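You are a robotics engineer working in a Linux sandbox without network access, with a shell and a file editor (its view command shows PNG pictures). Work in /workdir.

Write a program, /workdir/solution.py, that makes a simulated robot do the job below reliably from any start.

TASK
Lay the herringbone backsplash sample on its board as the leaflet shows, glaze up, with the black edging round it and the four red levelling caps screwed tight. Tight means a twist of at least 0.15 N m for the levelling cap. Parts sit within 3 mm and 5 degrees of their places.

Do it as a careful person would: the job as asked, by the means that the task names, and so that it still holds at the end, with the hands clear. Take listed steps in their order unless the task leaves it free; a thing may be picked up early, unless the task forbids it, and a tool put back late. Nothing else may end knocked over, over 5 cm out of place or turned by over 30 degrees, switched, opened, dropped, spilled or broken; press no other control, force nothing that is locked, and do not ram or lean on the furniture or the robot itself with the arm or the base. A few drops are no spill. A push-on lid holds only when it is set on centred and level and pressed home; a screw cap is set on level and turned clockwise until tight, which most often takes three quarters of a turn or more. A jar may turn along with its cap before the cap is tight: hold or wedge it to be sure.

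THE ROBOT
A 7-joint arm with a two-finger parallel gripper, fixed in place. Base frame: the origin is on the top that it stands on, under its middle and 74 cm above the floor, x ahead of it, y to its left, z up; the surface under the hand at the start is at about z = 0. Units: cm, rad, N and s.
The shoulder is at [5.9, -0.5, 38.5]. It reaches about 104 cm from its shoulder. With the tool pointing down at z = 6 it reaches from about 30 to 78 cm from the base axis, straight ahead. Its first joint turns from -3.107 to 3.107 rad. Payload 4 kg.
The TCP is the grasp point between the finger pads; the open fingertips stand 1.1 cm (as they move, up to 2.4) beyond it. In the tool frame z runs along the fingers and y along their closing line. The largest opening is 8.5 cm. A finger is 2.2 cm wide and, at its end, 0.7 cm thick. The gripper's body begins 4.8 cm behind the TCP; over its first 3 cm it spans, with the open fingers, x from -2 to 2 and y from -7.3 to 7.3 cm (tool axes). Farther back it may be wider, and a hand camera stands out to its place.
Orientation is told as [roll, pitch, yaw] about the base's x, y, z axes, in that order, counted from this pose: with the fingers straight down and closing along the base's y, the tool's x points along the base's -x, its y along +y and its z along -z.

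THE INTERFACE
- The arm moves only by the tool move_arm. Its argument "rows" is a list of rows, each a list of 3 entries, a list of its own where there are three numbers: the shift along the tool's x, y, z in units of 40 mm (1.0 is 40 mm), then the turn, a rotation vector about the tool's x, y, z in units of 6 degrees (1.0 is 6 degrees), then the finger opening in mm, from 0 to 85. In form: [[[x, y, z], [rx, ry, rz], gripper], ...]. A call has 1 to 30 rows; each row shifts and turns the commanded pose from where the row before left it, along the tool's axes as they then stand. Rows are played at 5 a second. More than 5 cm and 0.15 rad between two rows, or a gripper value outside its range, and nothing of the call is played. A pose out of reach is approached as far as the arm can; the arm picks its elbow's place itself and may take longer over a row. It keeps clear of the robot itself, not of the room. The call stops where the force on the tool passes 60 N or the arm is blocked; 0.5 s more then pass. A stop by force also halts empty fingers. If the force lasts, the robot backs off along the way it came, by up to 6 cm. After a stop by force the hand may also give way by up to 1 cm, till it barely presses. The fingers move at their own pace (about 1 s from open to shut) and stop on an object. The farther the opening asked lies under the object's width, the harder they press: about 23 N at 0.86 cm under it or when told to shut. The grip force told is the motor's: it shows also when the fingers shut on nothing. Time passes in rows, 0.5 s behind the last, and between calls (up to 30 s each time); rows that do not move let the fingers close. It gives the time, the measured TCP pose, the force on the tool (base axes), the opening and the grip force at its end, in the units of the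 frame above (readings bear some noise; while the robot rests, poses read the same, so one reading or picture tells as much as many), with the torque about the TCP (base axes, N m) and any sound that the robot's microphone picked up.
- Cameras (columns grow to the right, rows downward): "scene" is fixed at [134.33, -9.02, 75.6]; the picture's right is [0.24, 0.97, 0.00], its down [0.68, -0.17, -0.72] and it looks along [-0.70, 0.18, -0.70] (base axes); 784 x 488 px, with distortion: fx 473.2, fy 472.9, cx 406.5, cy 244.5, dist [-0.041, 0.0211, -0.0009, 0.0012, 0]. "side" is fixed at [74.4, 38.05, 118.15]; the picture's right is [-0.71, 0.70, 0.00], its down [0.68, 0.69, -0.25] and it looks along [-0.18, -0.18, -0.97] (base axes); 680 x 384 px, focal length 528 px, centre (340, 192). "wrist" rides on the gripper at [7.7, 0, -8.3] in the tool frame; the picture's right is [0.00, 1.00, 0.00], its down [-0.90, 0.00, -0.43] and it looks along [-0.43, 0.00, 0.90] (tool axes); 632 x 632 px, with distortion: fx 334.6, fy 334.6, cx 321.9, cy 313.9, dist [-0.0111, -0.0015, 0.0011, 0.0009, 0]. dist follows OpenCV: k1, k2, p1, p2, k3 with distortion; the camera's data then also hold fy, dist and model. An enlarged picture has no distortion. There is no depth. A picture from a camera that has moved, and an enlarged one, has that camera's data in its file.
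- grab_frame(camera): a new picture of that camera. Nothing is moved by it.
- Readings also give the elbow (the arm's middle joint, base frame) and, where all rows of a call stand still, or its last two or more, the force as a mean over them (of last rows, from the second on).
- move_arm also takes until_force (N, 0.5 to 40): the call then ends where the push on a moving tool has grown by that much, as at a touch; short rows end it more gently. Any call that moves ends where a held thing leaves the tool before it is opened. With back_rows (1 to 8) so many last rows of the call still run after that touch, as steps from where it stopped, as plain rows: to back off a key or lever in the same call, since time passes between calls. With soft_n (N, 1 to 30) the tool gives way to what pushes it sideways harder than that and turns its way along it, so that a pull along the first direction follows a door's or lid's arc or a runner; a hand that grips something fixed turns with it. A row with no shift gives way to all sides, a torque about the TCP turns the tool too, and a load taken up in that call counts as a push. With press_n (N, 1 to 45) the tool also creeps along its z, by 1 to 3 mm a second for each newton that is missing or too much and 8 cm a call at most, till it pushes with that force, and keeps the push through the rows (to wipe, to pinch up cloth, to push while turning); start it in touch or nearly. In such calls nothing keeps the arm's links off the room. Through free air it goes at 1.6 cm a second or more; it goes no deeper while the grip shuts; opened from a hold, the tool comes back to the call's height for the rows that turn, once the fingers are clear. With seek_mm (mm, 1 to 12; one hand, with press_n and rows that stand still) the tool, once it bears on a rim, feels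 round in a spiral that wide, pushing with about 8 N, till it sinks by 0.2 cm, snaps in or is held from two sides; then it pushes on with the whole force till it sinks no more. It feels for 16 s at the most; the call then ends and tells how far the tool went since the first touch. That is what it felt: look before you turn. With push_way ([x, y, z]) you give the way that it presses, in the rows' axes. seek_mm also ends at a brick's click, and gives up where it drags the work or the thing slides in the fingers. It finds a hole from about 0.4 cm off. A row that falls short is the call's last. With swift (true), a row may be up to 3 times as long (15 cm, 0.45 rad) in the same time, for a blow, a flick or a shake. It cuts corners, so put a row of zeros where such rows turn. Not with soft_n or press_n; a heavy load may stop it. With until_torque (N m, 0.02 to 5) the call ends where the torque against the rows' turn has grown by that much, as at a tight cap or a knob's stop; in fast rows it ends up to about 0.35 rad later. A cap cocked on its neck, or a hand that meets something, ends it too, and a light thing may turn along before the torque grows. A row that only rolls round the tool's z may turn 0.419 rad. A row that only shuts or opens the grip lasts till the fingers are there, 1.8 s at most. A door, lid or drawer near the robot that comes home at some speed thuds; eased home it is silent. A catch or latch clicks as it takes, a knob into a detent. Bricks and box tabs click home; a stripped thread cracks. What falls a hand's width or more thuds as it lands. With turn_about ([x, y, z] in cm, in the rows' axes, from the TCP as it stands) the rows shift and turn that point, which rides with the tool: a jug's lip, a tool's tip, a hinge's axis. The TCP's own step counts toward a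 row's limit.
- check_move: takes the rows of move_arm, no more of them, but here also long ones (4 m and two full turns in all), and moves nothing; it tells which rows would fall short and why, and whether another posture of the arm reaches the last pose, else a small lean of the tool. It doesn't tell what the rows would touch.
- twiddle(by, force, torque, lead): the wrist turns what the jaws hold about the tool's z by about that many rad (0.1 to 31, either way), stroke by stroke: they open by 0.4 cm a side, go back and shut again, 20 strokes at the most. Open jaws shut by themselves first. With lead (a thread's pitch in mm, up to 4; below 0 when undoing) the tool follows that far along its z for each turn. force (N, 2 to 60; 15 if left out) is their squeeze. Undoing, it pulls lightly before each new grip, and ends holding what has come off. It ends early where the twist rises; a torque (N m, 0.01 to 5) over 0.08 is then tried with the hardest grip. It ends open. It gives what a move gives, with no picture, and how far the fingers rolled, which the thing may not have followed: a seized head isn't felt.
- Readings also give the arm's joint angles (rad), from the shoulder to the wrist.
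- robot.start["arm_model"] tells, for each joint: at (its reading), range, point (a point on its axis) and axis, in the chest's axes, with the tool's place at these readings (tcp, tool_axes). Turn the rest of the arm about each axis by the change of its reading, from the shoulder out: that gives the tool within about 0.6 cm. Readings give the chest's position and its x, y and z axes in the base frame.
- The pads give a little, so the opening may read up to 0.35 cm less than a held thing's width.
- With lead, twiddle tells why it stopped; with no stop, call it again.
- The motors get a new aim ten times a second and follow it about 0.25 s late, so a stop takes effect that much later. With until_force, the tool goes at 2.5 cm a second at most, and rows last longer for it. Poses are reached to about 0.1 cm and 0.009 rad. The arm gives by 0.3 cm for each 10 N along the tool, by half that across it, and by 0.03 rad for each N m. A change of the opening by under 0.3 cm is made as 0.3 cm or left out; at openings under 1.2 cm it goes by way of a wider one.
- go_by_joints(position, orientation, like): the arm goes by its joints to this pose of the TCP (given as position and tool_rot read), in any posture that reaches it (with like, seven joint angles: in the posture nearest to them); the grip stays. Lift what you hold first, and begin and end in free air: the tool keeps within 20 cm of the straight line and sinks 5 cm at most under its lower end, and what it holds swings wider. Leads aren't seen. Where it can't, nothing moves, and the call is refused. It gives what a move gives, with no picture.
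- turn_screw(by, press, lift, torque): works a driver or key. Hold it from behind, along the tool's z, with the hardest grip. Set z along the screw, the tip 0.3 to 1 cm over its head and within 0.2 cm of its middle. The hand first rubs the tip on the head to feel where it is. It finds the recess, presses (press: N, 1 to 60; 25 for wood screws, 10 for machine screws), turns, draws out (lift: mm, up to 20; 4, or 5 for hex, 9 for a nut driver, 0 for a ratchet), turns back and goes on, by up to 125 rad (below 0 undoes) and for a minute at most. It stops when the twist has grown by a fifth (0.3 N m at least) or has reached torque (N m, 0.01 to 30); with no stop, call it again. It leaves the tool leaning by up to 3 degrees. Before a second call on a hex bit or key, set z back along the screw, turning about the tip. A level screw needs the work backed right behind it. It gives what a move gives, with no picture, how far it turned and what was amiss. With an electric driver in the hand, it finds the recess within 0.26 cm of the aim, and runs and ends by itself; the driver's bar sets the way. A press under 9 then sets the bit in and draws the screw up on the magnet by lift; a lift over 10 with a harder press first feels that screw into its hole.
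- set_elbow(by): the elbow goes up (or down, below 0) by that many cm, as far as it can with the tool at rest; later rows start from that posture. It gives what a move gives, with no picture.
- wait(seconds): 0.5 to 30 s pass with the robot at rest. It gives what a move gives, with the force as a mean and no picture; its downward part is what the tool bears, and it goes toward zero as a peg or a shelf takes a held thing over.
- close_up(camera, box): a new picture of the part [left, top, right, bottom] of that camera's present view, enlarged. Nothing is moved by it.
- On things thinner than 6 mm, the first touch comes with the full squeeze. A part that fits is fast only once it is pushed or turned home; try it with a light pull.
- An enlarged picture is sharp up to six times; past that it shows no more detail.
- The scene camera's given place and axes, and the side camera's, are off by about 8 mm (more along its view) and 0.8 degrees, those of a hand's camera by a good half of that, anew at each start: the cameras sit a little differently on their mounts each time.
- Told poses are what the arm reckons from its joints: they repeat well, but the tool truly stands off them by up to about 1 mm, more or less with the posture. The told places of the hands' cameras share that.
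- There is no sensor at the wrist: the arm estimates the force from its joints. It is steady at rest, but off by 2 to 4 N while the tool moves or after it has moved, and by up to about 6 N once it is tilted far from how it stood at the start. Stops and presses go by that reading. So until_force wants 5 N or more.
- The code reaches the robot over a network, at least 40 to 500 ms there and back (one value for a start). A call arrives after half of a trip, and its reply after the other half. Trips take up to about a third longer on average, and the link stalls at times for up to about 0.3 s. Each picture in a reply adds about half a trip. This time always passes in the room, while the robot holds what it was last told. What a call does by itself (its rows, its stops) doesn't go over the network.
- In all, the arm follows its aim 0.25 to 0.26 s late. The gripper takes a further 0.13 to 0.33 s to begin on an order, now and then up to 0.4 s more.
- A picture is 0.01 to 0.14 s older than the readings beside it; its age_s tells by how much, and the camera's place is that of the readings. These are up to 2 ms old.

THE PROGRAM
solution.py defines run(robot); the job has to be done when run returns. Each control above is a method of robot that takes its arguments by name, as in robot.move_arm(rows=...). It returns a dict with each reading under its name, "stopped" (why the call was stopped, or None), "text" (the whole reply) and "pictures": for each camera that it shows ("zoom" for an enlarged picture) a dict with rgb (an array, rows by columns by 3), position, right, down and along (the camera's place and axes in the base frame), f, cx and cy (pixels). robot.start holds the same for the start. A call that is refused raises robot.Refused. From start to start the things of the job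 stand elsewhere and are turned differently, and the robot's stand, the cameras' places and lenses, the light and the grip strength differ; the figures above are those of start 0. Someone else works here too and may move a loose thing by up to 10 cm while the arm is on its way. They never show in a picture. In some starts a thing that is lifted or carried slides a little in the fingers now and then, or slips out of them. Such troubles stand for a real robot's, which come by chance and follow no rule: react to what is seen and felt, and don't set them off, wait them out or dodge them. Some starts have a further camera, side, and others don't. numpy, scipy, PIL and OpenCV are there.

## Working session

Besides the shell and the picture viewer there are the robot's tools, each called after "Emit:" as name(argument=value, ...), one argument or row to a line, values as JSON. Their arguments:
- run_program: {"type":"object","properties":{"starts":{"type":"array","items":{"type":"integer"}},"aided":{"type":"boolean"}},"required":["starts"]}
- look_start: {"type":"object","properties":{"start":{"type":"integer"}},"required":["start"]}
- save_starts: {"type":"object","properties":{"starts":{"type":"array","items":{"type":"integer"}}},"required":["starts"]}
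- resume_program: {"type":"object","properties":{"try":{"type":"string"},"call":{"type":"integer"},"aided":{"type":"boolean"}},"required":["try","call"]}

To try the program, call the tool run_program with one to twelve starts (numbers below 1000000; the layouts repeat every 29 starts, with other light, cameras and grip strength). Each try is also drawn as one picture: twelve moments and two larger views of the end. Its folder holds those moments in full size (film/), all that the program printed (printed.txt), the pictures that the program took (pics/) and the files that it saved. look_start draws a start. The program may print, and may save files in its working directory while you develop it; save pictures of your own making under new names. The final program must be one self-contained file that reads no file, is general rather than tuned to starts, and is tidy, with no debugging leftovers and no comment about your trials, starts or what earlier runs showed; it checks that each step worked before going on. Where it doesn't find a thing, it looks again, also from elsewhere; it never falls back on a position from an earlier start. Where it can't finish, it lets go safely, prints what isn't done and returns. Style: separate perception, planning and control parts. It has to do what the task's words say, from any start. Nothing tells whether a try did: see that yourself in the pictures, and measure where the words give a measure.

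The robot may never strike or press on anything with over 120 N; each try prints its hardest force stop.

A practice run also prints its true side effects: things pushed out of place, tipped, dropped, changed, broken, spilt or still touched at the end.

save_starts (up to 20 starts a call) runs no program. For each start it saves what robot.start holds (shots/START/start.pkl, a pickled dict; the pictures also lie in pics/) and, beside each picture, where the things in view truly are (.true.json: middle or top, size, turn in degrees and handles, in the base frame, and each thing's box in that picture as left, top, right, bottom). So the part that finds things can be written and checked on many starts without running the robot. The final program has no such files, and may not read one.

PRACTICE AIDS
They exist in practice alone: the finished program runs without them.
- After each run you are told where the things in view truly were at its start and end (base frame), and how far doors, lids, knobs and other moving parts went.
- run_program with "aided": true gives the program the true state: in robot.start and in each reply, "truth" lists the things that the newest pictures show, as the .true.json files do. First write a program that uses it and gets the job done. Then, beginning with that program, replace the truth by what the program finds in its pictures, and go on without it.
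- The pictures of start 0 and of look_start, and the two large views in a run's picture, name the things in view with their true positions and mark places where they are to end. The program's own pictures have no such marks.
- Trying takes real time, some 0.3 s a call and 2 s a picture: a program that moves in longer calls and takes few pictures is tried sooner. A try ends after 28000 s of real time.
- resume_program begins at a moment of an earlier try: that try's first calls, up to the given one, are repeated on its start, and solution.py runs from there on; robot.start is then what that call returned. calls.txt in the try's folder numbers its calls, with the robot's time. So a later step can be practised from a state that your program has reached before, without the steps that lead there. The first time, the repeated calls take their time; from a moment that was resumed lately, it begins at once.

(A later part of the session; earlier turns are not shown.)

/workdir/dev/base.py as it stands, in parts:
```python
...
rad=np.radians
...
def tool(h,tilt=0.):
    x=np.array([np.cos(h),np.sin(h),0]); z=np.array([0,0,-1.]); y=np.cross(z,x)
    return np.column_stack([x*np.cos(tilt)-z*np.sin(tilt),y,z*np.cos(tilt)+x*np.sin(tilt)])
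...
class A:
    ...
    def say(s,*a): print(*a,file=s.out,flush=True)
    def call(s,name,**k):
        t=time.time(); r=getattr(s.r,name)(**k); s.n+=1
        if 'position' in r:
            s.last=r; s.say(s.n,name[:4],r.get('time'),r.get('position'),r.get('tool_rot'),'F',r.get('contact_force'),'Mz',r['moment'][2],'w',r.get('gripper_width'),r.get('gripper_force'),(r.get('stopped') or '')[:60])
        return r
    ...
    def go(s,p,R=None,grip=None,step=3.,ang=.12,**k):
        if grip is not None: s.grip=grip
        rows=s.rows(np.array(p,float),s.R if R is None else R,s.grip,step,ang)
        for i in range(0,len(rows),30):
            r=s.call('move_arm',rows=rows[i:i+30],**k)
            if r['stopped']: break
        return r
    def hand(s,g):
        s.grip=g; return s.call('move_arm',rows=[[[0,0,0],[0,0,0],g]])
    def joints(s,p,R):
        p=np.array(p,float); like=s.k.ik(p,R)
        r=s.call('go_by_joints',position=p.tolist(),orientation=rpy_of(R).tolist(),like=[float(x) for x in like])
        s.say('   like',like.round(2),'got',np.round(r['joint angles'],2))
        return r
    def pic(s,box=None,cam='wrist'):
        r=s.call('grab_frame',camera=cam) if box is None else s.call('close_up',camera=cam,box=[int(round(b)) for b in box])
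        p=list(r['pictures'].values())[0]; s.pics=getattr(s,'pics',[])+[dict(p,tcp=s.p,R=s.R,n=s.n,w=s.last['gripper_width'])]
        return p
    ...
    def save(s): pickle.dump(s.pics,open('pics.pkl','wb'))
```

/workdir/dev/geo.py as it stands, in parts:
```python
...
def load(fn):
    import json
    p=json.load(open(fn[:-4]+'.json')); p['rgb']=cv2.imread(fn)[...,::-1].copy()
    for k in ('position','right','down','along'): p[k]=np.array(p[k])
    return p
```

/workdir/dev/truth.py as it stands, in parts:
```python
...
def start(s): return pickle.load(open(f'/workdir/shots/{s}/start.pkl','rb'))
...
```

View /workdir/dev/m1.png

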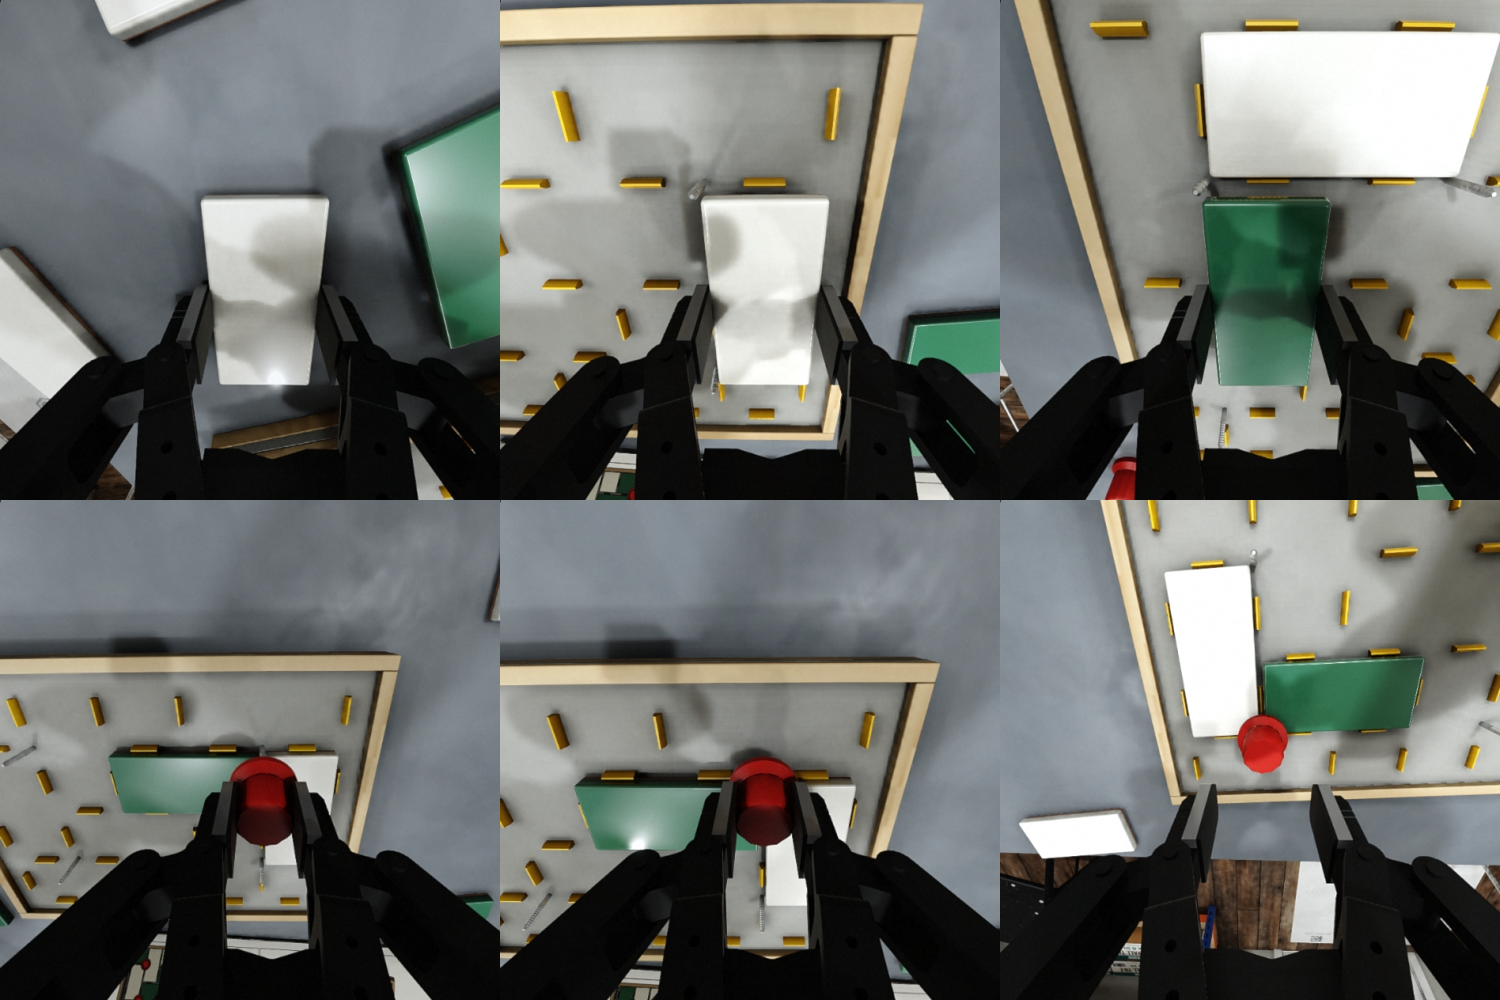

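```bash
cd /workdir; python3 - <<'E'
import sys; sys.path.insert(0,'dev')
from base import *; from geo import *; import re
np.set_printoptions(suppress=True,precision=3)
B=np.array([53,16.8,0]); u=np.array([np.cos(rad(139)),np.sin(rad(139)),0])
T=[(np.array([52,17,42.]),tool(rad(20),.45),4,2)]
for (h,t,z,back),f,n in zip(((49,0,18,2),(-41,0,18,2),(139,0,18,2),(49,.4,16,2),(0,-.3,18,-5)),(6,10,14,18,22),(4,7,10,13,16)): T.append((B+[0,0,z]-back*tool(rad(h))[:,0],tool(rad(h),t),f,n))
T+=[(B+[8,8,20],tool(rad(49)),25,19),(np.array([35,40,16.]),tool(rad(42)),80,64)]
L={int(l.split()[0]):l for l in open('runs/006_start0/log.txt') if l[0]!=' '}
import glob
for p,R,f,n in T:
    c=load(glob.glob('runs/006_start0/pics/%03d_*png'%f)[0]); Rm=np.column_stack([c['right'],c['down'],c['along']])
    told=np.array(eval(re.findall(r'\[.*?\]',L[n])[0]))
    s,co=.4298,.9029; M=np.array([[0,-co,-s],[1,0,0],[0,-s,co]]); Rt=Rm@M.T
    print('camTCP-target',c['position']-Rt@[7.7,0,-8.35]-p,'rot',Rot.from_matrix(R.T@Rt).as_rotvec(),'told-target',told-p)
E
cat > solution.py <<'E'
import sys; sys.path.insert(0,'/workdir/dev')
from base import *
def run(robot):
    a=A(robot) if 'arm_model' in robot.start else None
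    if a is None:
        import truth; robot.start['arm_model']=truth.start(0)['arm_model']; a=A(robot)
    def full(r): a.say('   >>',[l for l in r['text'].split('\n') if not any(l.startswith(k) for k in('time','position','tool_rot','contact','gripper','joint angles','elbow','chest'))])
    full(a.call('twiddle',by=12,torque=.25,lead=1.5))
    a.hand(0)
    full(a.call('move_arm',rows=[[[0,0,0],[0,0,1],0]]*6,until_torque=.3))
    a.pic()
    full(a.go(a.p+[0,0,.4],grip=0,step=.1,until_force=5))
    a.pic(); a.save()
E
```

```text
camTCP-target [0.11  0.085 0.026] rot [0.004 0.002 0.005] told-target [0.05 0.01 0.02]
camTCP-target [0.032 0.06  0.006] rot [-0.002  0.002  0.001] told-target [ 0.032 -0.011 -0.05 ]
camTCP-target [-0.004  0.066 -0.014] rot [0.001 0.002 0.002] told-target [-0.021 -0.032 -0.02 ]
camTCP-target [0.001 0.096 0.008] rot [-0.001 -0.001  0.003] told-target [-0.069 -0.008 -0.03 ]
camTCP-target [0.021 0.078 0.042] rot [-0.002  0.002  0.002] told-target [-0.008 -0.031  0.04 ]
camTCP-target [-0.015  0.046  0.047] rot [ 0.001 -0.002 -0.005] told-target [-0.01 -0.06 -0.01]
camTCP-target [0.011 0.099 0.012] rot [-0.001 -0.002 -0.   ] told-target [-0.03  0.07 -0.04]
camTCP-target [0.079 0.092 0.065] rot [-0.002 -0.001  0.005] told-target [0.04 0.03 0.04]
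```

Emit:
resume_program(
  try="008_start0",
  call=67,
)

```text
start 0: the program ran to its end; ended at 203 s after 6 calls; force stops 0; side effects: tl cap0 is still touched; picture: runs/009_start0/film.png
truly, at the start (base frame, cm): tile sample board middle [53.0, 16.8, 2.1], turned 139.0 degrees; white half tile middle [42.7, 46.8, 0.5], turned -48.0 degrees; white tile middle [84.6, 12.1, 0.5], turned -37.0 degrees; white tile middle [94.7, -3.3, 0.5], turned -30.0 degrees; white tile middle [75.7, 4.0, 0.5], turned 119.0 degrees; white tile middle [86.8, -7.9, 0.5], turned 136.0 degrees; white half tile middle [35.4, 32.6, 0.5], turned -53.0 degrees; green tile middle [69.4, -3.2, 0.5], turned 145.0 degrees; green half tile middle [35.1, 42.9, 0.5], turned -54.0 degrees; green tile middle [82.7, -14.8, 0.5], turned 143.0 degrees; green tile middle [63.9, -11.5, 0.5], turned 145.0 degrees; green half tile middle [26.8, 21.4, 0.5], turned 145.0 degrees; green tile middle [64.6, -26.6, 0.5], turned 125.0 degrees; short black edging middle [29.6, 45.3, 0.8], turned 132.0 degrees; short black edging middle [25.4, 49.6, 0.8], turned 135.0 degrees; long black edging middle [10.3, 44.3, 0.8], turned -58.0 degrees
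truly, at the end (base frame, cm): tile sample board middle [53.0, 16.9, 2.1], turned 139.0 degrees; white half tile middle [42.7, 46.8, 0.5], turned -48.0 degrees; white tile middle [84.6, 12.1, 0.5], turned -37.0 degrees; white tile middle [94.7, -3.3, 0.5], turned -30.0 degrees; white tile middle [61.8, 10.5, 2.1], turned -131.0 degrees; white tile middle [86.8, -7.9, 0.5], turned 136.0 degrees; white half tile middle [35.4, 32.6, 0.5], turned -53.0 degrees; green tile middle [57.4, 17.8, 2.1], turned 139.0 degrees; green half tile middle [35.1, 42.9, 0.5], turned -54.0 degrees; green tile middle [82.7, -14.8, 0.5], turned 143.0 degrees; green tile middle [63.9, -11.5, 0.5], turned 145.0 degrees; green half tile middle [26.8, 21.4, 0.5], turned 145.0 degrees; green tile middle [64.6, -26.6, 0.5], turned 125.0 degrees; short black edging middle [29.6, 45.3, 0.8], turned 132.0 degrees; short black edging middle [25.4, 49.6, 0.8], turned 135.0 degrees; long black edging middle [10.3, 44.3, 0.8], turned -58.0 degrees
```

```bash
cd /workdir; d=$(ls -d runs/* | tail -1); grep -v like $d/log.txt | cut -c1-520
```

```text
1 twid 197.7 [63.27, 16.37, 5.9] [-0.004, -0.01, 0.534] F [-2.0, 0.0, -0.7] Mz 0.12 w 3.9 0.0 the twist at the wrist rose to the torque asked for
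   >> ['mean force: [-1.95, -0.03, -0.64]', 'moment: [-0.09, -0.23, 0.12]', 'fingers rolled: 0.035', 'strokes: 2', 'stopped: the twist at the wrist rose to the torque asked for']
2 move 199.1 [63.27, 16.37, 5.9] [-0.004, -0.01, 0.534] F [-1.8, 0.1, -0.6] Mz 0.1 w 2.62 22.3 
3 move 200.6 [63.3, 16.37, 5.9] [-0.002, -0.011, 0.356] F [-1.8, 1.0, -0.6] Mz -0.23 w 2.59 22.7 stopped in row 3: the torque grew by the amount asked; the c
   >> ['moment: [-0.43, -0.21, -0.23]', "joints allow a turn about the tool's z of: [0.698, -6.283]", 'stopped in row 3: the torque grew by the amount asked; the commanded pose is now the measured one']
5 move 202.8 [63.3, 16.37, 5.9] [-0.002, -0.01, 0.365] F [-2.2, 2.0, 0.2] Mz 0.09 w 2.59 22.3 stopped in row 5: the force on the tool changed by as much a
   >> ['moment: [-0.64, -0.12, 0.09]', "joints allow a turn about the tool's z of: [0.698, -6.283]", "stopped in row 5: the force on the tool changed by as much as was asked; the commanded pose now lies on the row's line, as far along as the tool got"]
```

```bash
cd /workdir
mkdir -p src; cat > src/a_kit.py <<'E'
"""Lays the herringbone backsplash sample: twelve tiles, three edgings and four levelling caps.

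Lengths are in cm, angles in rad, forces in N. The parts of this file, in order: the kit, perception,
planning, control, and the job that ties them together.
"""
import copy
import itertools
from dataclasses import dataclass, replace

import cv2
import numpy as np
from scipy.optimize import least_squares
from scipy.spatial.transform import Rotation

# ======================================================================================================
# The kit, the leaflet's steps and the hand's measures
# ======================================================================================================

UP = np.array([0.0, 0.0, 1.0])
QUARTER = np.pi / 2


@dataclass(frozen=True)
class Kind:
    """A sort of part. Its own x runs along its length; its origin is the middle of its underside."""
    name: str
    shape: str
    colour: str
    length: float
    width: float
    height: float
    grip_width: float
    grip_height: float  # of the fingertips above the underside

    @property
    def turns(self):
        """The turns about the vertical that leave it looking the same."""
        count = 12 if self.shape == "cap" else 4 if self.length == self.width else 2
        return 2 * np.pi * np.arange(count) / count


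WHITE = Kind("white tile", "tile", "white", 10.3, 4.9, 1.0, 4.9, 0.3)
GREEN = Kind("green tile", "tile", "green", 10.3, 4.9, 1.0, 4.9, 0.3)
WHITE_HALF = Kind("white half tile", "tile", "white", 4.9, 4.9, 1.0, 4.9, 0.3)
GREEN_HALF = Kind("green half tile", "tile", "green", 4.9, 4.9, 1.0, 4.9, 0.3)
LONG_EDGING = Kind("long edging", "edging", "black", 30.3, 1.4, 1.5, 1.4, 0.35)
SHORT_EDGING = Kind("short edging", "edging", "black", 21.5, 1.4, 1.5, 1.4, 0.35)
CAP = Kind("levelling cap", "cap", "red", 3.56, 3.56, 2.87, 2.6, 0.95)
TILES = (WHITE, GREEN, WHITE_HALF, GREEN_HALF)

EDGING_SHOULDER = 1.15  # where its flat sides end and its round top begins
CAP_FLANGE = 0.5
CAP_LEAD_MM = 1.5
CAP_TIGHT = 0.15  # N m

# The board's frame has its origin in the middle of the tiled field, and y toward the long edging.
PITCH = 5.4
BED = 1.6
TILE_TOP = BED + 1.0
RIM_TOP = 2.2
RIM_WIDTH = 0.9
RIM_INSIDE = np.array([15.21, 11.56])  # half sizes
RIM_MIDDLE = np.array([0.0, 0.95])
SPACER_HEIGHT = 1.9  # of a spacer's middle
STUD_TOP = 4.2
STUDS = np.array([[-1.5, 1], [1.5, 1], [-1.5, -1], [1.5, -1]]) * PITCH


@dataclass(frozen=True)
class Place:
    """Where a part belongs, in the board's frame."""
    kind: Kind
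    x: float
    y: float
    angle: float = 0.0

    def __str__(self):
        return f"{self.kind.name} at ({self.x:.1f}, {self.y:.1f}) on the board"


def cell(kind, column, row):
    """A tile's place; columns count from the left, rows from the long edging. White tiles lie across."""
    return Place(kind, (column - 2) * PITCH, (1.5 - row) * PITCH, QUARTER if kind is WHITE else 0.0)


LEAFLET_STEPS = (
    (cell(WHITE, 0, 1.5), cell(WHITE, 3, 2.5), cell(WHITE_HALF, 2, 3)),
    (cell(WHITE, 1, 0.5), cell(WHITE, 4, 1.5), cell(WHITE_HALF, 2, 0)),
    (cell(GREEN, 0.5, 3), cell(GREEN, 1.5, 2), cell(GREEN_HALF, 4, 3)),
    (cell(GREEN, 2.5, 1), cell(GREEN, 3.5, 0), cell(GREEN_HALF, 0, 0)),
    (Place(LONG_EDGING, 0, 11.75), Place(SHORT_EDGING, -14.45, 0.22, QUARTER),
     Place(SHORT_EDGING, 14.45, 0.22, QUARTER)),
    tuple(Place(CAP, x, y) for x, y in STUDS),
)
PLACES = tuple(itertools.chain(*LEAFLET_STEPS))


def spacer_places():
    """A spacer sits on each cell edge that no tile spans, save along the side without edging."""
    spanned = [(p.x, p.y) for p in PLACES if p.kind in (WHITE, GREEN)]
    edges = [((c - 2.5) * PITCH, (1.5 - r) * PITCH) for r in range(4) for c in range(6)]
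    edges += [((c - 2) * PITCH, (2 - r) * PITCH) for r in range(4) for c in range(5)]
    return np.array([(*e, SPACER_HEIGHT) for e in edges if not any(np.allclose(e, s) for s in spanned)])


SPACERS = spacer_places()

# The leaflet is an A3 sheet that leans back on a stand. Its print, from the middle of its lower edge:
# middle across and up, width, height, darkness.
SHEET_WIDTH, SHEET_HEIGHT, SHEET_LEAN, STAND_DEPTH = 42.0, 29.7, np.radians(30), 19.0
SHEET_PRINT = ((-0.3, 28.3, 38.5, 1.5, 0.5), (-15.1, 21.3, 7.4, 5.2, 0.65), (-5.1, 21.4, 7.4, 5.2, 0.2),
               (5.1, 21.4, 7.4, 5.2, 0.2), (15.1, 21.4, 7.4, 5.2, 0.35), (-15.1, 12.6, 7.4, 5.2, 0.4),
               (-5.1, 12.6, 7.4, 5.2, 0.45), (5.1, 12.6, 7.4, 5.2, 0.45), (-10.1, 4.6, 9.2, 6.4, 0.75),
               (10.1, 4.5, 9.0, 6.9, 0.75))

WIDEST = 8.5
FINGER_WIDTH, FINGER_THICKNESS = 2.2, 0.7


def fingertip(opening):
    """How far the fingertips stand beyond the TCP; their links swing on an arc as they open."""
    return np.sqrt(5.715 ** 2 - (opening / 2 - 0.55) ** 2) - 3.295


def wrap(angle):
    return (angle + np.pi) % (2 * np.pi) - np.pi


def direction(angle):
    return np.array([np.cos(angle), np.sin(angle), 0.0])


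def box_corners(xs, ys, zs):
    return np.array(list(itertools.product(xs, ys, zs)), float)


@dataclass(frozen=True, eq=False)
class Frame:
    """A rigid pose: its axes as columns, and its origin."""
    axes: np.ndarray
    origin: np.ndarray

    @staticmethod
    def level(x, y, z=0.0, angle=0.0):
        c, s = np.cos(angle), np.sin(angle)
        return Frame(np.array([[c, -s, 0], [s, c, 0], [0, 0, 1.0]]), np.array([x, y, z], float))

    @property
    def angle(self):
        return float(np.arctan2(-self.axes[0, 1], self.axes[1, 1]))

    @property
    def lean(self):
        return float(np.arccos(np.clip(self.axes[2, 2], -1, 1)))

    def __call__(self, points):
        return np.asarray(points, float) @ self.axes.T + self.origin

    def __mul__(self, other):
        return Frame(self.axes @ other.axes, self(other.origin))

    def local(self, points):
        return (np.asarray(points, float) - self.origin) @ self.axes

    def inverse(self):
        return Frame(self.axes.T, -self.origin @ self.axes)

    def nudged(self, change):
        """Shifted along, then turned about, its own axes: x, y, z and a rotation vector."""
        return self * Frame(Rotation.from_rotvec(change[3:]).as_matrix(), np.array(change[:3], float))


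@dataclass(eq=False)
class Part:
    """A part where it was last seen."""
    kind: Kind
    frame: Frame
    score: float = 1.0


def place_frame(board, place):
    return board * Frame.level(place.x, place.y, TILE_TOP if place.kind is CAP else BED, place.angle)


def part_corners(kind, margin=0.0):
    x, y = kind.length / 2 + margin, kind.width / 2 + margin
    return box_corners((-x, x), (-y, y), (0, kind.height))


def rectangle_distance(frame, length, width, points):
    """Signed distance in plan from a rectangle about the frame's origin; below 0 inside."""
    excess = np.abs(frame.local(points)[..., :2]) - (length / 2, width / 2)
    return np.linalg.norm(np.maximum(excess, 0), axis=-1) + np.minimum(excess.max(axis=-1), 0)


def board_distance(board, points):
    return rectangle_distance(board * Frame.level(*RIM_MIDDLE), *2 * (RIM_INSIDE + RIM_WIDTH), points)


def part_distance(part, points):
    if part.kind is CAP:
        return np.linalg.norm(part.frame.local(points)[..., :2], axis=-1) - CAP.width / 2
    return rectangle_distance(part.frame, part.kind.length, part.kind.width, points)


def stand_corners(leaflet):
    """The leaflet's frame has its origin under the sheet's lower edge, and x toward the reader."""
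    section = ((0, 0), (-SHEET_HEIGHT * np.sin(SHEET_LEAN), SHEET_HEIGHT * np.cos(SHEET_LEAN) + 0.2),
               (-STAND_DEPTH, 0))
    return leaflet([(x, y, z) for y in (-SHEET_WIDTH / 2, SHEET_WIDTH / 2) for x, z in section])


E
cat > src/b_perception.py <<'E'
# ======================================================================================================
# Perception
# ======================================================================================================

class View:
    """A picture, the camera that took it, and the pixels that are hidden by things near the camera."""

    def __init__(self, picture):
        self.rgb = np.asarray(picture["rgb"], np.float32)
        left, _, right = np.linalg.svd(np.column_stack([picture[k] for k in ("right", "down", "along")]))
        self.told = self.camera = Frame(left @ right, np.array(picture["position"], float))
        self.focal = np.array([picture["f"], picture.get("fy", picture["f"])])
        self.middle = np.array([picture["cx"], picture["cy"]]) - 0.5
        self.distortion = np.array(picture.get("dist", np.zeros(5)), float)
        self.open = np.full(self.rgb.shape[:2], 255, np.uint8)
        self.tool = None

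    def project(self, points, camera=None):
        """Pixels and depths of points in the base frame."""
        x, y, depth = np.moveaxis((camera or self.camera).local(points), -1, 0)
        x, y = x / np.maximum(depth, 0.3), y / np.maximum(depth, 0.3)
        k1, k2, p1, p2, k3 = self.distortion
        r2 = np.minimum(x * x + y * y, 2.5)
        gain = 1 + r2 * (k1 + r2 * (k2 + r2 * k3))
        cx, cy = np.clip(x, -1.5, 1.5), np.clip(y, -1.5, 1.5)
        bent = np.stack([x * gain + 2 * p1 * cx * cy + p2 * (r2 + 2 * cx * cx),
                         y * gain + p1 * (r2 + 2 * cy * cy) + 2 * p2 * cx * cy], axis=-1)
        return bent * self.focal + self.middle, depth

    def sample(self, points, blur=0.0):
        """The colours at points in the base frame, and whether each is in sight."""
        points = np.asarray(points, float)
        pixels, depth = self.project(points.reshape(len(points), -1, 3))
        pixels = np.where(depth[..., None] > 0.3, np.clip(pixels, -9, 9999), -9).astype(np.float32)
        rgb = cv2.GaussianBlur(self.rgb, (0, 0), blur) if blur > 0.3 else self.rgb
        colours = cv2.remap(rgb, pixels, None, cv2.INTER_LINEAR, borderMode=cv2.BORDER_REPLICATE)
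        seen = cv2.remap(self.open, pixels, None, cv2.INTER_LINEAR) == 255
        return colours.reshape(points.shape), seen.reshape(points.shape[:-1])

    def without(self, *solids):
        """This view with the convex solids, given by their corners, masked out."""
        view = copy.copy(self)
        view.open = self.open.copy()
        for corners in solids:
            local = self.camera.local(corners)
            near, far = local[local[:, 2] < 0.5], local[local[:, 2] >= 0.5]
            cuts = [a + (b - a) * (0.5 - a[2]) / (b[2] - a[2]) for a in near for b in far]
            if len(far):
                pixels = self.project(self.camera(np.vstack([far, *cuts])))[0]
                cv2.fillConvexPoly(view.open, cv2.convexHull(np.clip(pixels, -3e4, 3e4).astype(np.int32)), 0)
        return view


def hand_solids(opening):
    """The parts of the hand that the wrist camera sees, in the tool's frame, with a margin."""
    half, tip = opening / 2, fingertip(opening)
    solids = [box_corners((-3.9, 3.0), (-4.2, 4.2), (-9.0, -6.5))]
    for side in (-1, 1):
        pad = box_corners((-1.3, 1.3), (side * (half - 0.15), side * (half + 1.0)), (tip + 0.2, tip - 4.0))
        knuckle = box_corners((-1.7, 1.7), (side * (half - 0.2), side * (half + 3.2)), (tip - 3.6,))
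        root = box_corners((-2.2, 2.2), (side * 0.6, side * 7.6), (-7.0,))
        solids += [pad, np.vstack([knuckle, root])]
    return solids


def shades(rgb):
    """Lightness, greenness and yellowness, as logarithms so that differences ignore the exposure."""
    r, g, b = np.moveaxis(np.log(rgb + 12), -1, 0)
    return np.stack([(r + g + b) / 3, g - r, (r + g) / 2 - b], axis=-1)


class Plan:
    """A view redrawn from straight above, true to scale at one height."""

    def __init__(self, view, height, scale, centre=None, radius=None):
        above = view.camera.origin[2] - height
        ahead = view.camera.axes[:2, 2] * above * 0.5
        self.centre = view.camera.origin[:2] + ahead if centre is None else np.asarray(centre)[:2]
        self.scale, self.height = scale, height
        self.half = int((radius or min(1.3 * above, 64)) * scale)
        columns, rows = np.meshgrid(*[np.arange(2 * self.half + 1)] * 2)
        self.points = self.point(columns, rows)
        colours, self.seen = view.sample(self.points, blur=0.35 * view.focal[0] / above / scale)
        self.shades = shades(colours)

    def point(self, column, row, angle=0.0):
        """The place of a pixel of this plan, or of the plan as turned() gives it."""
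        local = np.stack([column - self.half, row - self.half, 0 * np.asarray(row)], axis=-1) / self.scale
        return Frame.level(*self.centre, self.height, angle)(local)

    def turned(self, image, angle):
        """The image with the direction `angle` along its rows."""
        turn = Frame.level(0, 0, 0, angle).axes[:2, :2]
        matrix = np.column_stack([turn, self.half - turn @ [self.half, self.half]])
        return cv2.warpAffine(image, matrix, image.shape[:2], flags=cv2.INTER_LINEAR | cv2.WARP_INVERSE_MAP)

    def shifted(self, image, along, across):
        """At each pixel, the image's value that many cm further on."""
        return np.roll(image, (-round(across * self.scale), -round(along * self.scale)), axis=(0, 1))

    def mean(self, image, along, across):
        return cv2.blur(image, (int(along * self.scale) | 1, int(across * self.scale) | 1))

    def disc(self, diameter):
        return cv2.getStructuringElement(cv2.MORPH_ELLIPSE, (int(diameter * self.scale) | 1,) * 2)

    def peaks(self, score, least, angle):
        """(score, frame on the table) for each local maximum of a turned score image."""
        rows, columns = np.nonzero((score > least) & (score >= cv2.dilate(score, np.ones((7, 7)))))
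        return [(float(score[r, c]), Frame.level(*self.point(c, r, angle)[:2], 0, angle))
                for r, c in zip(rows, columns)]


def best_apart(candidates, length, width):
    """Of (score, frame) pairs, the best ones whose middles lie outside each other's rectangle."""
    kept = []
    for score, frame in sorted(candidates, key=lambda c: -c[0]):
        if all(rectangle_distance(other, length, width, frame.origin) > 0 for _, other in kept):
            kept.append((score, frame))
    return kept


# ------------------------------------------------------------------------------------------ outlines

def edge_strength(colour, step):
    """How much an RGB step from inside to outside looks like the edge of a thing of that colour."""
    r, g, b = np.moveaxis(step, -1, 0)
    light = (r + g + b) / 3
    if colour == "white":
        return np.maximum(-light, 0.3 * light)
    if colour == "green":
        return 1.5 * np.maximum(r - g, 0) + 0.4 * np.abs(light)
    if colour == "red":
        return np.maximum(g - r, 0)
    if colour == "black":
        return np.maximum(light, 0)
    return np.maximum(b - r, 0) + 0.5 * np.maximum(-light, 0)


def side_pieces(start, end, normal, count):
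    """A straight edge as `count` pieces of sample points, each with its outward normal."""
    share = (np.arange(count)[:, None] + np.linspace(0.1, 0.9, 7)) / count
    points = np.asarray(start, float) + share[..., None] * np.subtract(end, start)
    return [(piece, np.array(normal, float)) for piece in points]


def box_outline(kind, eye):
    """The contour of a tile or an edging, for an eye given in the part's frame."""
    half, pieces = np.array([kind.length, kind.width]) / 2, []
    for axis, sign in itertools.product((0, 1), (-1, 1)):
        normal, along = np.eye(3)[axis] * sign, np.eye(3)[1 - axis]
        shoulder = EDGING_SHOULDER if kind.shape == "edging" and axis == 1 else kind.height - 0.07
        faces_eye = eye @ normal > half[axis] and kind.colour != "white"
        middle = normal * half[axis] + UP * (0.05 if faces_eye else shoulder)
        span = along * (half[1 - axis] - 0.35)
        count = int(np.clip(round(half[1 - axis] * 1.2), 2, 8))
        pieces += side_pieces(middle - span, middle + span, normal, count)
    return pieces


def cap_outline(eye):
    """The contour of a cap: its flange where the body leaves it free, and the far rim of its top."""
    def off_axis(point, height):
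        return np.linalg.norm((eye + (point - eye) * (height - eye[2]) / (point[2] - eye[2]))[:2])

    pieces, body, flange = [], CAP.grip_width / 2 - 0.03, CAP.width / 2
    for angle in np.linspace(0, 2 * np.pi, 24, endpoint=False):
        normal = direction(angle)
        arc = np.array([direction(angle + a) for a in np.linspace(-0.1, 0.1, 7)])
        low = arc * flange + UP * (0.03 if eye @ normal > flange else CAP_FLANGE)
        if min(off_axis(low[3], z) for z in np.linspace(0.7, CAP.height, 8)) > body + 0.1:
            pieces.append((low, normal))
        top = arc * body + UP * CAP.height
        if eye @ normal < body and off_axis(top[3], CAP_FLANGE) > flange + 0.15:
            pieces.append((top, normal))
    return pieces


def rim_outline(eye):
    """Of each strip of the board's rim, the upper edge that is turned away from the eye."""
    middle, pieces = np.array([*RIM_MIDDLE, RIM_TOP - 0.03]), []
    for axis, sign in itertools.product((0, 1), (-1, 1)):
        outward, along = np.eye(3)[axis] * sign, np.eye(3)[1 - axis] * RIM_INSIDE[1 - axis]
        beyond = (eye - middle) @ outward - RIM_INSIDE[axis] - RIM_WIDTH / 2
        edge = middle + outward * (RIM_INSIDE[axis] + (RIM_WIDTH if beyond < 0 else 0))
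        if abs(beyond) < 1.3 * (eye[2] - RIM_TOP):
            pieces += side_pieces(edge - along, edge + along, outward * (1 if beyond < 0 else -1), 10)
    return pieces


@dataclass
class Fit:
    frame: Frame
    support: float  # the share of the outline in sight that was found where the frame puts it
    sighted: float  # the share of the outline in sight


def fit_outline(view, pieces, colour, frame, spread, searched=(0, 1, 5)):
    """Moves a frame till the outline lies on the picture's edges.

    `spread` tells how far each of its six freedoms may be off. Those in `searched` are tried out on a
    grid first; a robust least-squares fit of all of them follows.
    """
    if len(pieces) < 4:
        return Fit(frame, 0.0, 0.0)
    points, normals = (np.array(part) for part in zip(*pieces))
    spread, change = np.array(spread, float), np.zeros(6)
    for searching in (True, False):
        now = frame.nudged(change)
        world, outward, middles = now(points), normals @ now.axes.T, points.mean(axis=1)
        pixels = view.project(now(middles))[0]
        across = (view.project(world[:, -1])[0] - view.project(world[:, 0])[0])[:, ::-1] * [1, -1]
        per_cm = ((view.project(now(middles) + 0.02 * outward)[0] - pixels) * across).sum(axis=1) / 0.02
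        across /= np.where(np.abs(per_cm) < 1e-6, 1e-6, per_cm)[:, None]
        slopes = np.stack([((view.project(frame.nudged(change + 1e-3 * unit)(middles))[0] - pixels)
                            * across).sum(axis=1) / 1e-3 for unit in np.eye(6)], axis=1)
        slopes = np.clip(slopes, -25, 25)
        grain = float(np.clip(np.median(np.linalg.norm(across, axis=1)), 0.04, 0.3))
        step, reach = grain / 2, 0.2 + 4 * grain
        if searching:
            reach += np.percentile(np.abs(slopes[:, searched]) @ spread[list(searched)], 90)
        offsets = np.arange(-round(reach / step), round(reach / step) + 1) * step
        colours, seen = view.sample(world[:, None] + offsets[None, :, None, None] * outward[:, None, None])
        profile, seen = colours.mean(axis=2), seen.all(axis=2)
        rise = sum(np.roll(profile, -k, axis=1) - np.roll(profile, k, axis=1) for k in (1, 2, 3)) / 3
        strength = edge_strength(colour, rise) / (profile.mean(axis=(1, 2))[:, None] + 30)
        seen = cv2.erode(seen.astype(np.uint8), np.ones((1, 7)), borderValue=0) > 0
        strength = (strength * seen).astype(np.float32)
        rows, window, start = np.arange(len(points)), 0.06 + 1.5 * grain, np.zeros(6)
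        if searching:
            start, coarseness = search_grid(strength, step, slopes, spread, searched)
            window += coarseness
        expected = slopes @ start
        nearby = np.abs(offsets - expected[:, None]) <= window
        peak = np.clip(np.argmax(strength * nearby, axis=1), 1, len(offsets) - 2)
        before, at, after = (strength[rows, peak + k] for k in (-1, 0, 1))
        found = offsets[peak] + step * np.clip((after - before) / (2 * (2 * at - before - after) + 1e-6), -1, 1)
        sighted = (seen | ~nearby).all(axis=1) & nearby.any(axis=1)
        usable = sighted & (at > 0.035) & (at >= np.maximum(before, after))
        noise, move = 0.02 + 0.5 * grain, start
        for _ in range(8):
            weights = usable / (noise ** 2 + (found - slopes @ move) ** 2)
            prior = 1 / np.maximum(spread, 1e-5) ** 2
            move = np.linalg.solve(slopes.T * weights @ slopes + np.diag(prior),
                                   slopes.T * weights @ found - prior * change)
        change = change + move
    agreeing = usable & (np.abs(found - slopes @ move) < 0.05 + grain)
    return Fit(frame.nudged(change), agreeing.sum() / max(sighted.sum(), 4), sighted.mean())


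def search_grid(strength, step, slopes, spread, searched):
    """The change of the searched freedoms that puts most of an outline on edges, and the grid's pitch."""
    sway = np.percentile(np.abs(slopes), 90, axis=0) * spread
    pitch = max(2 * step, sway[list(searched)].max() / 12)
    axes = [np.linspace(-1, 1, 2 * int(np.ceil(sway[i] / pitch)) + 1) * spread[i] if i in searched else [0.0]
            for i in range(6)]
    grid = np.stack(np.meshgrid(*axes), axis=-1).reshape(-1, 6)
    votes = cv2.dilate(strength / (strength + 0.2), np.ones((1, int(1.5 * pitch / step) | 1)))
    index = np.clip(np.rint(grid @ slopes.T / step).astype(int) + votes.shape[1] // 2, 0, votes.shape[1] - 1)
    score = votes[np.arange(len(votes)), index].mean(axis=1)
    score -= 0.01 * np.linalg.norm(grid / np.maximum(spread, 1e-5), axis=1)
    return grid[np.argmax(score)], pitch


def fit_part(view, kind, frame, spread, searched=(0, 1, 5)):
    eye = frame.local(view.camera.origin)
    pieces = cap_outline(eye) if kind is CAP else box_outline(kind, eye)
    return fit_outline(view, pieces, kind.colour, frame, spread, searched)


def fit_resting(view, kind, frame, slack):
    """Fits a part that lies level, up to `slack` from the frame."""
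    turn = 0.0 if kind is CAP else min(0.12, 2 * slack / kind.length)
    return fit_part(view, kind, frame, (slack, slack, 0, 0, 0, turn))


def fit_board(view, board, slack):
    pieces = rim_outline(board.local(view.camera.origin))
    return fit_outline(view, pieces, "wood", board, (slack, slack, 0, 0, 0, slack / 25))


# --------------------------------------------------------------------------------------------- parts

def face_and_ground(view, kind, frame):
    """The shades on a part's top, and the median shade of what lies round it."""
    x, y = np.meshgrid(np.linspace(-1, 1, 15), np.linspace(-1, 1, 9))
    half = np.array([kind.length / 2, kind.width / 2, 0])
    grid = np.stack([x, y, 0 * x], axis=-1).reshape(-1, 3)
    face, on_face = view.sample(frame(grid * (half - [0.3, 0.3, 0]) + UP * kind.height))
    ring = grid[np.abs(grid).max(axis=1) == 1] * (half + [1.0, 1.0, 0])
    ground, on_ground = view.sample(frame(ring))
    if on_face.mean() < 0.4 or on_ground.mean() < 0.3:
        return None, None
    return shades(face[on_face]), np.median(shades(ground[on_ground]), axis=0)


def is_grey(shade):
    return abs(shade[1]) < 0.22 and abs(shade[2]) < 0.28 and shade[0] > 3.5


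def tile_colour(view, kind, frame):
    """'green', 'white' or None. Glare can make a green tile look white, never the other way round."""
    face, ground = face_and_ground(view, kind, frame)
    if face is None:
        return None
    greenness = face[:, 1] - np.clip(ground[1], -0.08, 0.1)
    if np.percentile(greenness, 85) > 0.13 and np.percentile(greenness, 15) > -0.12:
        return "green"
    lighter = np.percentile(face[:, 0], 25) - ground[0]
    return "white" if lighter > 0.08 and is_grey(np.median(face, axis=0)) else None


def find_tiles(view, base=0.0):
    """Tiles whose undersides are at about that height, found as rectangles of edges."""
    plan = Plan(view, base + 0.9, 4)
    layers = np.ascontiguousarray(plan.shades[..., :2], np.float32)
    seen = cv2.erode(plan.seen.astype(np.float32), np.ones((3, 3)))
    slopes = [cv2.Sobel(layers, cv2.CV_32F, *order) / 4 * seen[..., None] for order in ((1, 0), (0, 1))]
    candidates = {WHITE: [], WHITE_HALF: []}
    for angle in np.radians(np.arange(0, 180, 6)):
        c, s = np.cos(angle), np.sin(angle)
        along = np.linalg.norm(slopes[0] * c + slopes[1] * s, axis=2).astype(np.float32)
        across = np.linalg.norm(slopes[1] * c - slopes[0] * s, axis=2).astype(np.float32)
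        excess = plan.turned(along - across, angle)
        ends, sides = np.maximum(excess, 0), np.maximum(-excess, 0)
        ends = plan.mean(cv2.dilate(ends / (ends + 0.07), np.ones((1, 3))), 0, 4)
        sides = plan.mean(cv2.dilate(sides / (sides + 0.07), np.ones((3, 1))), 4, 0)
        for kind, found in candidates.items():
            stretch = (kind.length - kind.width) / 2
            scores = [plan.shifted(ends, sign * kind.length / 2, 0) for sign in (-1, 1)]
            scores += [plan.shifted(sides, x, sign * kind.width / 2) for x in (-stretch, stretch) for sign in (-1, 1)]
            found += plan.peaks((np.min(scores, axis=0) + np.mean(scores, axis=0)) / 2, 0.55, angle)
    parts = []
    for size, found in candidates.items():
        for _, frame in best_apart(found, 3, 3)[:24]:
            frame = Frame.level(*frame.origin[:2], base, frame.angle)
            colour = tile_colour(view, size, frame)
            if colour:
                kind = next(k for k in TILES if k.colour == colour and k.length == size.length)
                fit = fit_resting(view, kind, frame, 0.7)
                if fit.support > 0.6 and fit.sighted > 0.7:
                    parts.append(Part(kind, fit.frame, fit.support))
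    return parts


def find_edgings(view, base=0.0):
    """Edgings, found as dark lines of the right length with bare ends."""
    plan = Plan(view, base + 0.8, 3)
    light = np.ascontiguousarray(plan.shades[..., 0], np.float32)
    usual = cv2.morphologyEx(cv2.morphologyEx(light, cv2.MORPH_CLOSE, plan.disc(5)), cv2.MORPH_OPEN, plan.disc(9))
    dark = (np.clip((usual - light - 0.25) / 0.4, 0, 1) * plan.seen).astype(np.float32)
    bare = ((1 - dark) * plan.seen).astype(np.float32)
    candidates = {LONG_EDGING: [], SHORT_EDGING: []}
    for angle in np.radians(np.arange(0, 180, 2)):
        turned, free = plan.turned(dark, angle), plan.mean(plan.turned(bare, angle), 0.9, 0.9)
        line = plan.mean(cv2.dilate(turned, np.ones((3, 1))), 3, 0)
        for kind, found in candidates.items():
            half = kind.length / 2
            weakest = np.min([plan.shifted(line, x, 0) for x in np.linspace(1.7 - half, half - 1.7, 7)], axis=0)
            ends = np.minimum(plan.shifted(free, half + 1.5, 0), plan.shifted(free, -half - 1.5, 0))
            found += plan.peaks(np.minimum(weakest, ends) * (0.5 + plan.mean(turned, kind.length, 1.4) / 2),
                                0.45, angle)
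    parts = []
    for kind, found in candidates.items():
        for _, frame in best_apart(found, kind.length, 3.6)[:8]:
            frame = Frame.level(*frame.origin[:2], base, frame.angle)
            fit = fit_part(view, kind, frame, (1.6, 0.9, 0, 0, 0, 0.04))
            face, ground = face_and_ground(view, kind, fit.frame)
            if fit.support > 0.55 and fit.sighted > 0.7 and face is not None and is_grey(ground):
                parts.append(Part(kind, fit.frame, fit.support))
    return parts


def find_caps(view, base=0.0):
    """Caps, found as red patches of the right size; the score tells how well they match an upright one."""
    plan = Plan(view, base + 1.3, 4)
    red = (plan.shades[..., 1] < -0.5) & (plan.shades[..., 2] < -0.85 * plan.shades[..., 1]) & plan.seen
    count, _, stats, middles = cv2.connectedComponentsWithStats(red.astype(np.uint8))
    parts = []
    for (_, _, width, height, area), middle in zip(stats[1:count], middles[1:count]):
        if 5.5 < area / plan.scale ** 2 < 26 and max(width, height) < 8 * plan.scale:
            fit = fit_resting(view, CAP, Frame.level(*plan.point(*middle)[:2], base), 0.9)
            fit = fit_resting(view, CAP, fit.frame, 0.2)
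            if fit.sighted > 0.7 and fit.support > 0.2:
                parts.append(Part(CAP, fit.frame, fit.support))
    return parts


FINDERS = {"tile": find_tiles, "edging": find_edgings, "cap": find_caps}


def overlaps(one, other):
    margin = 0.8 if one.kind.shape == other.kind.shape == "edging" else 0.0
    return min(part_distance(one, other.frame.origin), part_distance(other, one.frame.origin)) < margin


def merge_sightings(sightings):
    """One part for each group of sightings at the same spot; those seen often and well score highest."""
    groups = []
    for part in sorted(sightings, key=lambda p: -p.score - 0.01 * p.kind.length):
        group = next((g for g in groups if g[0].kind.shape == part.kind.shape and overlaps(g[0], part)), None)
        if group is None:
            groups.append([part])
        else:
            group.append(part)
    parts = []
    for group in groups:
        sizes = [[p for p in group if p.kind.length == length] for length in {p.kind.length for p in group}]
        alike = max(sizes, key=lambda same: sum(p.score for p in same) * same[0].kind.length)
        kind = next((p.kind for p in alike if p.kind.colour == "green"), alike[0].kind)
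        parts.append(Part(kind, alike[0].frame, sum(p.score for p in alike)))
    return parts


# --------------------------------------------------------------------------- board, leaflet and table

def find_board(views):
    """The board's frame from its wooden rim, with the way round told by the spacers; or None."""
    best = None
    for view in views:
        plan = Plan(view, RIM_TOP, 2)
        warmth = np.ascontiguousarray(plan.shades[..., 2] - plan.shades[..., 1], np.float32)
        warmth = cv2.morphologyEx(warmth, cv2.MORPH_TOPHAT, plan.disc(3))
        warmth = (np.clip(warmth / 0.25, 0, 1) * plan.seen).astype(np.float32)
        x, y = RIM_INSIDE + RIM_WIDTH / 2
        candidates = []
        for angle in np.radians(np.arange(0, 180, 3)):
            turned = plan.turned(warmth, angle)
            long = plan.mean(cv2.dilate(turned, np.ones((3, 1))), 2 * x, 0)
            short = plan.mean(cv2.dilate(turned, np.ones((1, 3))), 0, 2 * y)
            strips = [plan.shifted(long, 0, sign * y) for sign in (-1, 1)]
            strips += [plan.shifted(short, sign * x, 0) for sign in (-1, 1)]
            score = (np.min(strips, axis=0) + np.mean(strips, axis=0)) / 2 - plan.mean(turned, 2 * x - 3, 2 * y - 3)
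            candidates += plan.peaks(score, 0.35, angle)
        for _, middle in best_apart(candidates, 10, 10)[:3]:
            fit = fit_board(view, middle * Frame.level(*-RIM_MIDDLE), 1.2)
            if fit.support > 0.6 and fit.sighted > 0.6:
                other = fit.frame * Frame.level(*2 * RIM_MIDDLE, 0, np.pi)
                yellow = [np.mean(shades(view.sample(b(SPACERS))[0])[:, 2]) for b in (fit.frame, other)]
                score = fit.support * fit.sighted + abs(yellow[0] - yellow[1])
                if best is None or score > best[0]:
                    best = score, (fit.frame, other)[int(np.argmax(yellow))]
    return best and best[1]


def spacer_pixels(view, board):
    """The middles of the yellow patches on the bare board."""
    bed, seen = view.sample(board(SPACERS + [1.5, 1.5, BED - SPACER_HEIGHT]))
    if seen.sum() < 4:
        return np.zeros((0, 2))
    r, g, b = np.moveaxis((view.rgb + 3) / (np.median(bed[seen], axis=0) + 3), -1, 0)
    yellow = ((r - b) > 0.4 * (r + b)) & (g > 0.55 * r) & (r > 0.2)
    count, labels, stats, middles = cv2.connectedComponentsWithStats(yellow.astype(np.uint8))
    cut = set(labels[cv2.erode(view.open, np.ones((5, 5)), borderValue=0) == 0])
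    scale = view.focal[0] / view.camera.origin[2]
    return np.array([middles[i] for i in range(1, count)
                     if i not in cut and 0.15 < stats[i, cv2.CC_STAT_AREA] / scale ** 2 < 3]).reshape(-1, 2)


def calibrate(views, board):
    """The wrist camera's mounting error and the board's frame, from the spacers in several views.

    Also gives the number of spacers that agree with the result.
    """
    def residuals(values, pairs):
        frame = board * Frame.level(values[6], values[7], 0, values[8])
        misses = [values[:6] / [0.5, 0.5, 0.5, 0.01, 0.01, 0.01] * 0.02]
        for view, (spacers, pixels) in zip(views, pairs):
            drawn, depth = view.project(frame(spacers), view.told.nudged(values[:6]))
            misses.append(((drawn - pixels) * depth[:, None] / view.focal * np.minimum(1, 20 / depth[:, None])).ravel())
        return np.concatenate(misses)

    def match(values, tolerance):
        frame, pairs = board * Frame.level(values[6], values[7], 0, values[8]), []
        for view, pixels in zip(views, patches):
            drawn, depth = view.project(frame(SPACERS), view.told.nudged(values[:6]))
            pixels = np.vstack([pixels, [[1e5, 1e5]]])
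            gaps = np.linalg.norm(drawn[:, None] - pixels, axis=2) * depth[:, None] / view.focal[0]
            near = gaps.min(axis=1) < tolerance
            pairs.append((SPACERS[near], pixels[gaps.argmin(axis=1)[near]]))
        return pairs

    patches, values = [spacer_pixels(view, board) for view in views], np.zeros(9)
    for tolerance, noise in ((1.9, 0.2), (0.8, 0.05), (0.25, 0.03)):
        values = least_squares(residuals, values, args=(match(values, tolerance),), loss="soft_l1", f_scale=noise).x
    agreeing = sum(len(spacers) for spacers, _ in match(values, 0.1))
    return values[:6], board * Frame.level(values[6], values[7], 0, values[8]), agreeing


def find_leaflet(views, board):
    """The leaflet's frame, by matching the coarse look of its print in the views; or None."""
    across, up = np.meshgrid(np.arange(-20.25, 21, 1.5), np.arange(0.75, 29.5, 1.5))
    ink = sum(darkness * np.clip((w / 2 - np.abs(across - x)) / 1.5 + 0.5, 0, 1)
              * np.clip((h / 2 - np.abs(up - y)) / 1.5 + 0.5, 0, 1) for x, y, w, h, darkness in SHEET_PRINT).ravel()
    sheet = np.stack([-up * np.sin(SHEET_LEAN), across, 0.2 + up * np.cos(SHEET_LEAN)], axis=-1).reshape(-1, 3)

    def likeness(poses, stride):
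        c, s = np.cos(poses[:, 2:]), np.sin(poses[:, 2:])
        x, y, z = sheet[::stride].T
        points = np.stack([poses[:, :1] + c * x - s * y, poses[:, 1:2] + s * x + c * y, z + 0 * c], axis=-1)
        total = np.zeros(len(poses))
        for view in views:
            colours, seen = view.sample(points, blur=view.focal[0] * 0.006)
            count = seen.sum(axis=1, keepdims=True) + 1e-6
            light, paper = [(v - (v * seen).sum(axis=1, keepdims=True) / count) * seen
                            for v in (colours.mean(axis=2), -ink[None, ::stride])]
            norm = np.sqrt(((light ** 2).sum(axis=1) + 100 * count[:, 0]) * (paper ** 2).sum(axis=1)) + 1e-6
            total += np.maximum((light * paper).sum(axis=1) / norm, 0) ** 2 * seen.mean(axis=1)
        return total

    steps = np.arange(-45, 46, 2.0)
    poses = np.array([(*(board.origin[:2] + (x, y)), np.arctan2(-y, -x) + turn) for x in steps for y in steps
                      if 12 < np.hypot(x, y) < 46 for turn in np.radians(np.arange(-50, 51, 10))])
    scores = np.concatenate([likeness(chunk, 3) for chunk in np.array_split(poses, 8)])
    poses = poses[np.argsort(-scores)[:12]]
    around = np.array(list(itertools.product((-1, 0, 1), repeat=3))) * [1, 1, 0.08]
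    for size in (1.0, 1.0, 0.5, 0.5, 0.25, 0.25):
        tried = poses[:, None] + around * size
        scores = likeness(tried.reshape(-1, 3), 1).reshape(len(poses), -1)
        poses = tried[np.arange(len(poses)), scores.argmax(axis=1)]
    x, y, angle = poses[np.argmax(scores.max(axis=1))]
    return Frame.level(x, y, 0, angle) if scores.max() > 0.4 else None


class Table:
    """Where the table top was seen bare or under a part, and where other things stand on it."""

    def __init__(self, views, board, parts):
        plans = [Plan(view, 0, 2, board.origin, 85) for view in views]
        self.plan, points = plans[0], plans[0].points
        gaps = np.min([board_distance(board, points)] + [part_distance(p, points) for p in parts], axis=0)
        beside, top = (gaps > 1.0) & (gaps < 2.5), gaps < 1.0
        for plan in plans:
            if (beside & plan.seen).sum() < 200:
                continue
            off = plan.shades - np.median(plan.shades[beside & plan.seen], axis=0)
            rough = cv2.morphologyEx(off.astype(np.float32), cv2.MORPH_GRADIENT, np.ones((3, 3))).max(axis=2)
            plain = (plan.seen & (rough < 0.12) & (np.abs(off[..., 1:]).max(axis=2) < 0.1)
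                     & (off[..., 0] > -0.6) & (off[..., 0] < 0.25))
            plain = cv2.morphologyEx(plain.astype(np.uint8), cv2.MORPH_OPEN, np.ones((3, 3)))
            count, labels = cv2.connectedComponents(plain, connectivity=4)
            touching = np.bincount(labels[beside], minlength=count) > 40
            top |= touching[labels] & (labels > 0)
        top = cv2.morphologyEx(top.astype(np.uint8), cv2.MORPH_CLOSE, self.plan.disc(3))
        whole = cv2.fillConvexPoly(np.zeros_like(top), cv2.convexHull(cv2.findNonZero(top)), 1)
        clutter = cv2.morphologyEx(whole - top, cv2.MORPH_OPEN, self.plan.disc(2.5))
        self.inset = cv2.distanceTransform(top, cv2.DIST_L2, 3) / self.plan.scale
        self.from_clutter = np.minimum(cv2.distanceTransform(1 - clutter, cv2.DIST_L2, 3) / self.plan.scale, 50)

    def _read(self, image, points):
        index = np.rint((np.asarray(points)[..., :2] - self.plan.centre) * self.plan.scale) + self.plan.half
        index = np.clip(index.astype(int), 0, 2 * self.plan.half)
        return image[index[..., 1], index[..., 0]]

    def room(self, points):
        """How far the points are inside the known table top."""
        return self._read(self.inset, points)

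    def clutter_distance(self, points):
        return self._read(self.from_clutter, points)


E
cat > solution.py <<'E'
import sys; sys.path.insert(0,'/workdir/dev')
from base import *
def run(robot):
    a=A(robot); d=lambda h:np.array([np.cos(h),np.sin(h),0])
    b=[t for t in robot.start['truth'] if 'board' in t['name']][0]; B=np.array(b['centre'])*[1,1,0]
    a.go([*a.p[:2],40])
    azs=rad([-60,-22,16,54,92])
    if a.p[1]>10: azs=azs[::-1]
    for az in azs:
        a.joints([6,0,40]+52.5*d(az),tool(az,.44)); a.pic()
    a.pic(cam='scene')
    az=np.arctan2(B[1],B[0]-6); a.joints(B+[0,0,38],tool(az))
    for h,z in ((0,18),(1.4,16),(-1.4,10)):
        a.joints(B+[0,0,z]-2*d(az+h),tool(az+h)); a.pic()
    a.save()
E
```

```text
(no output)
```

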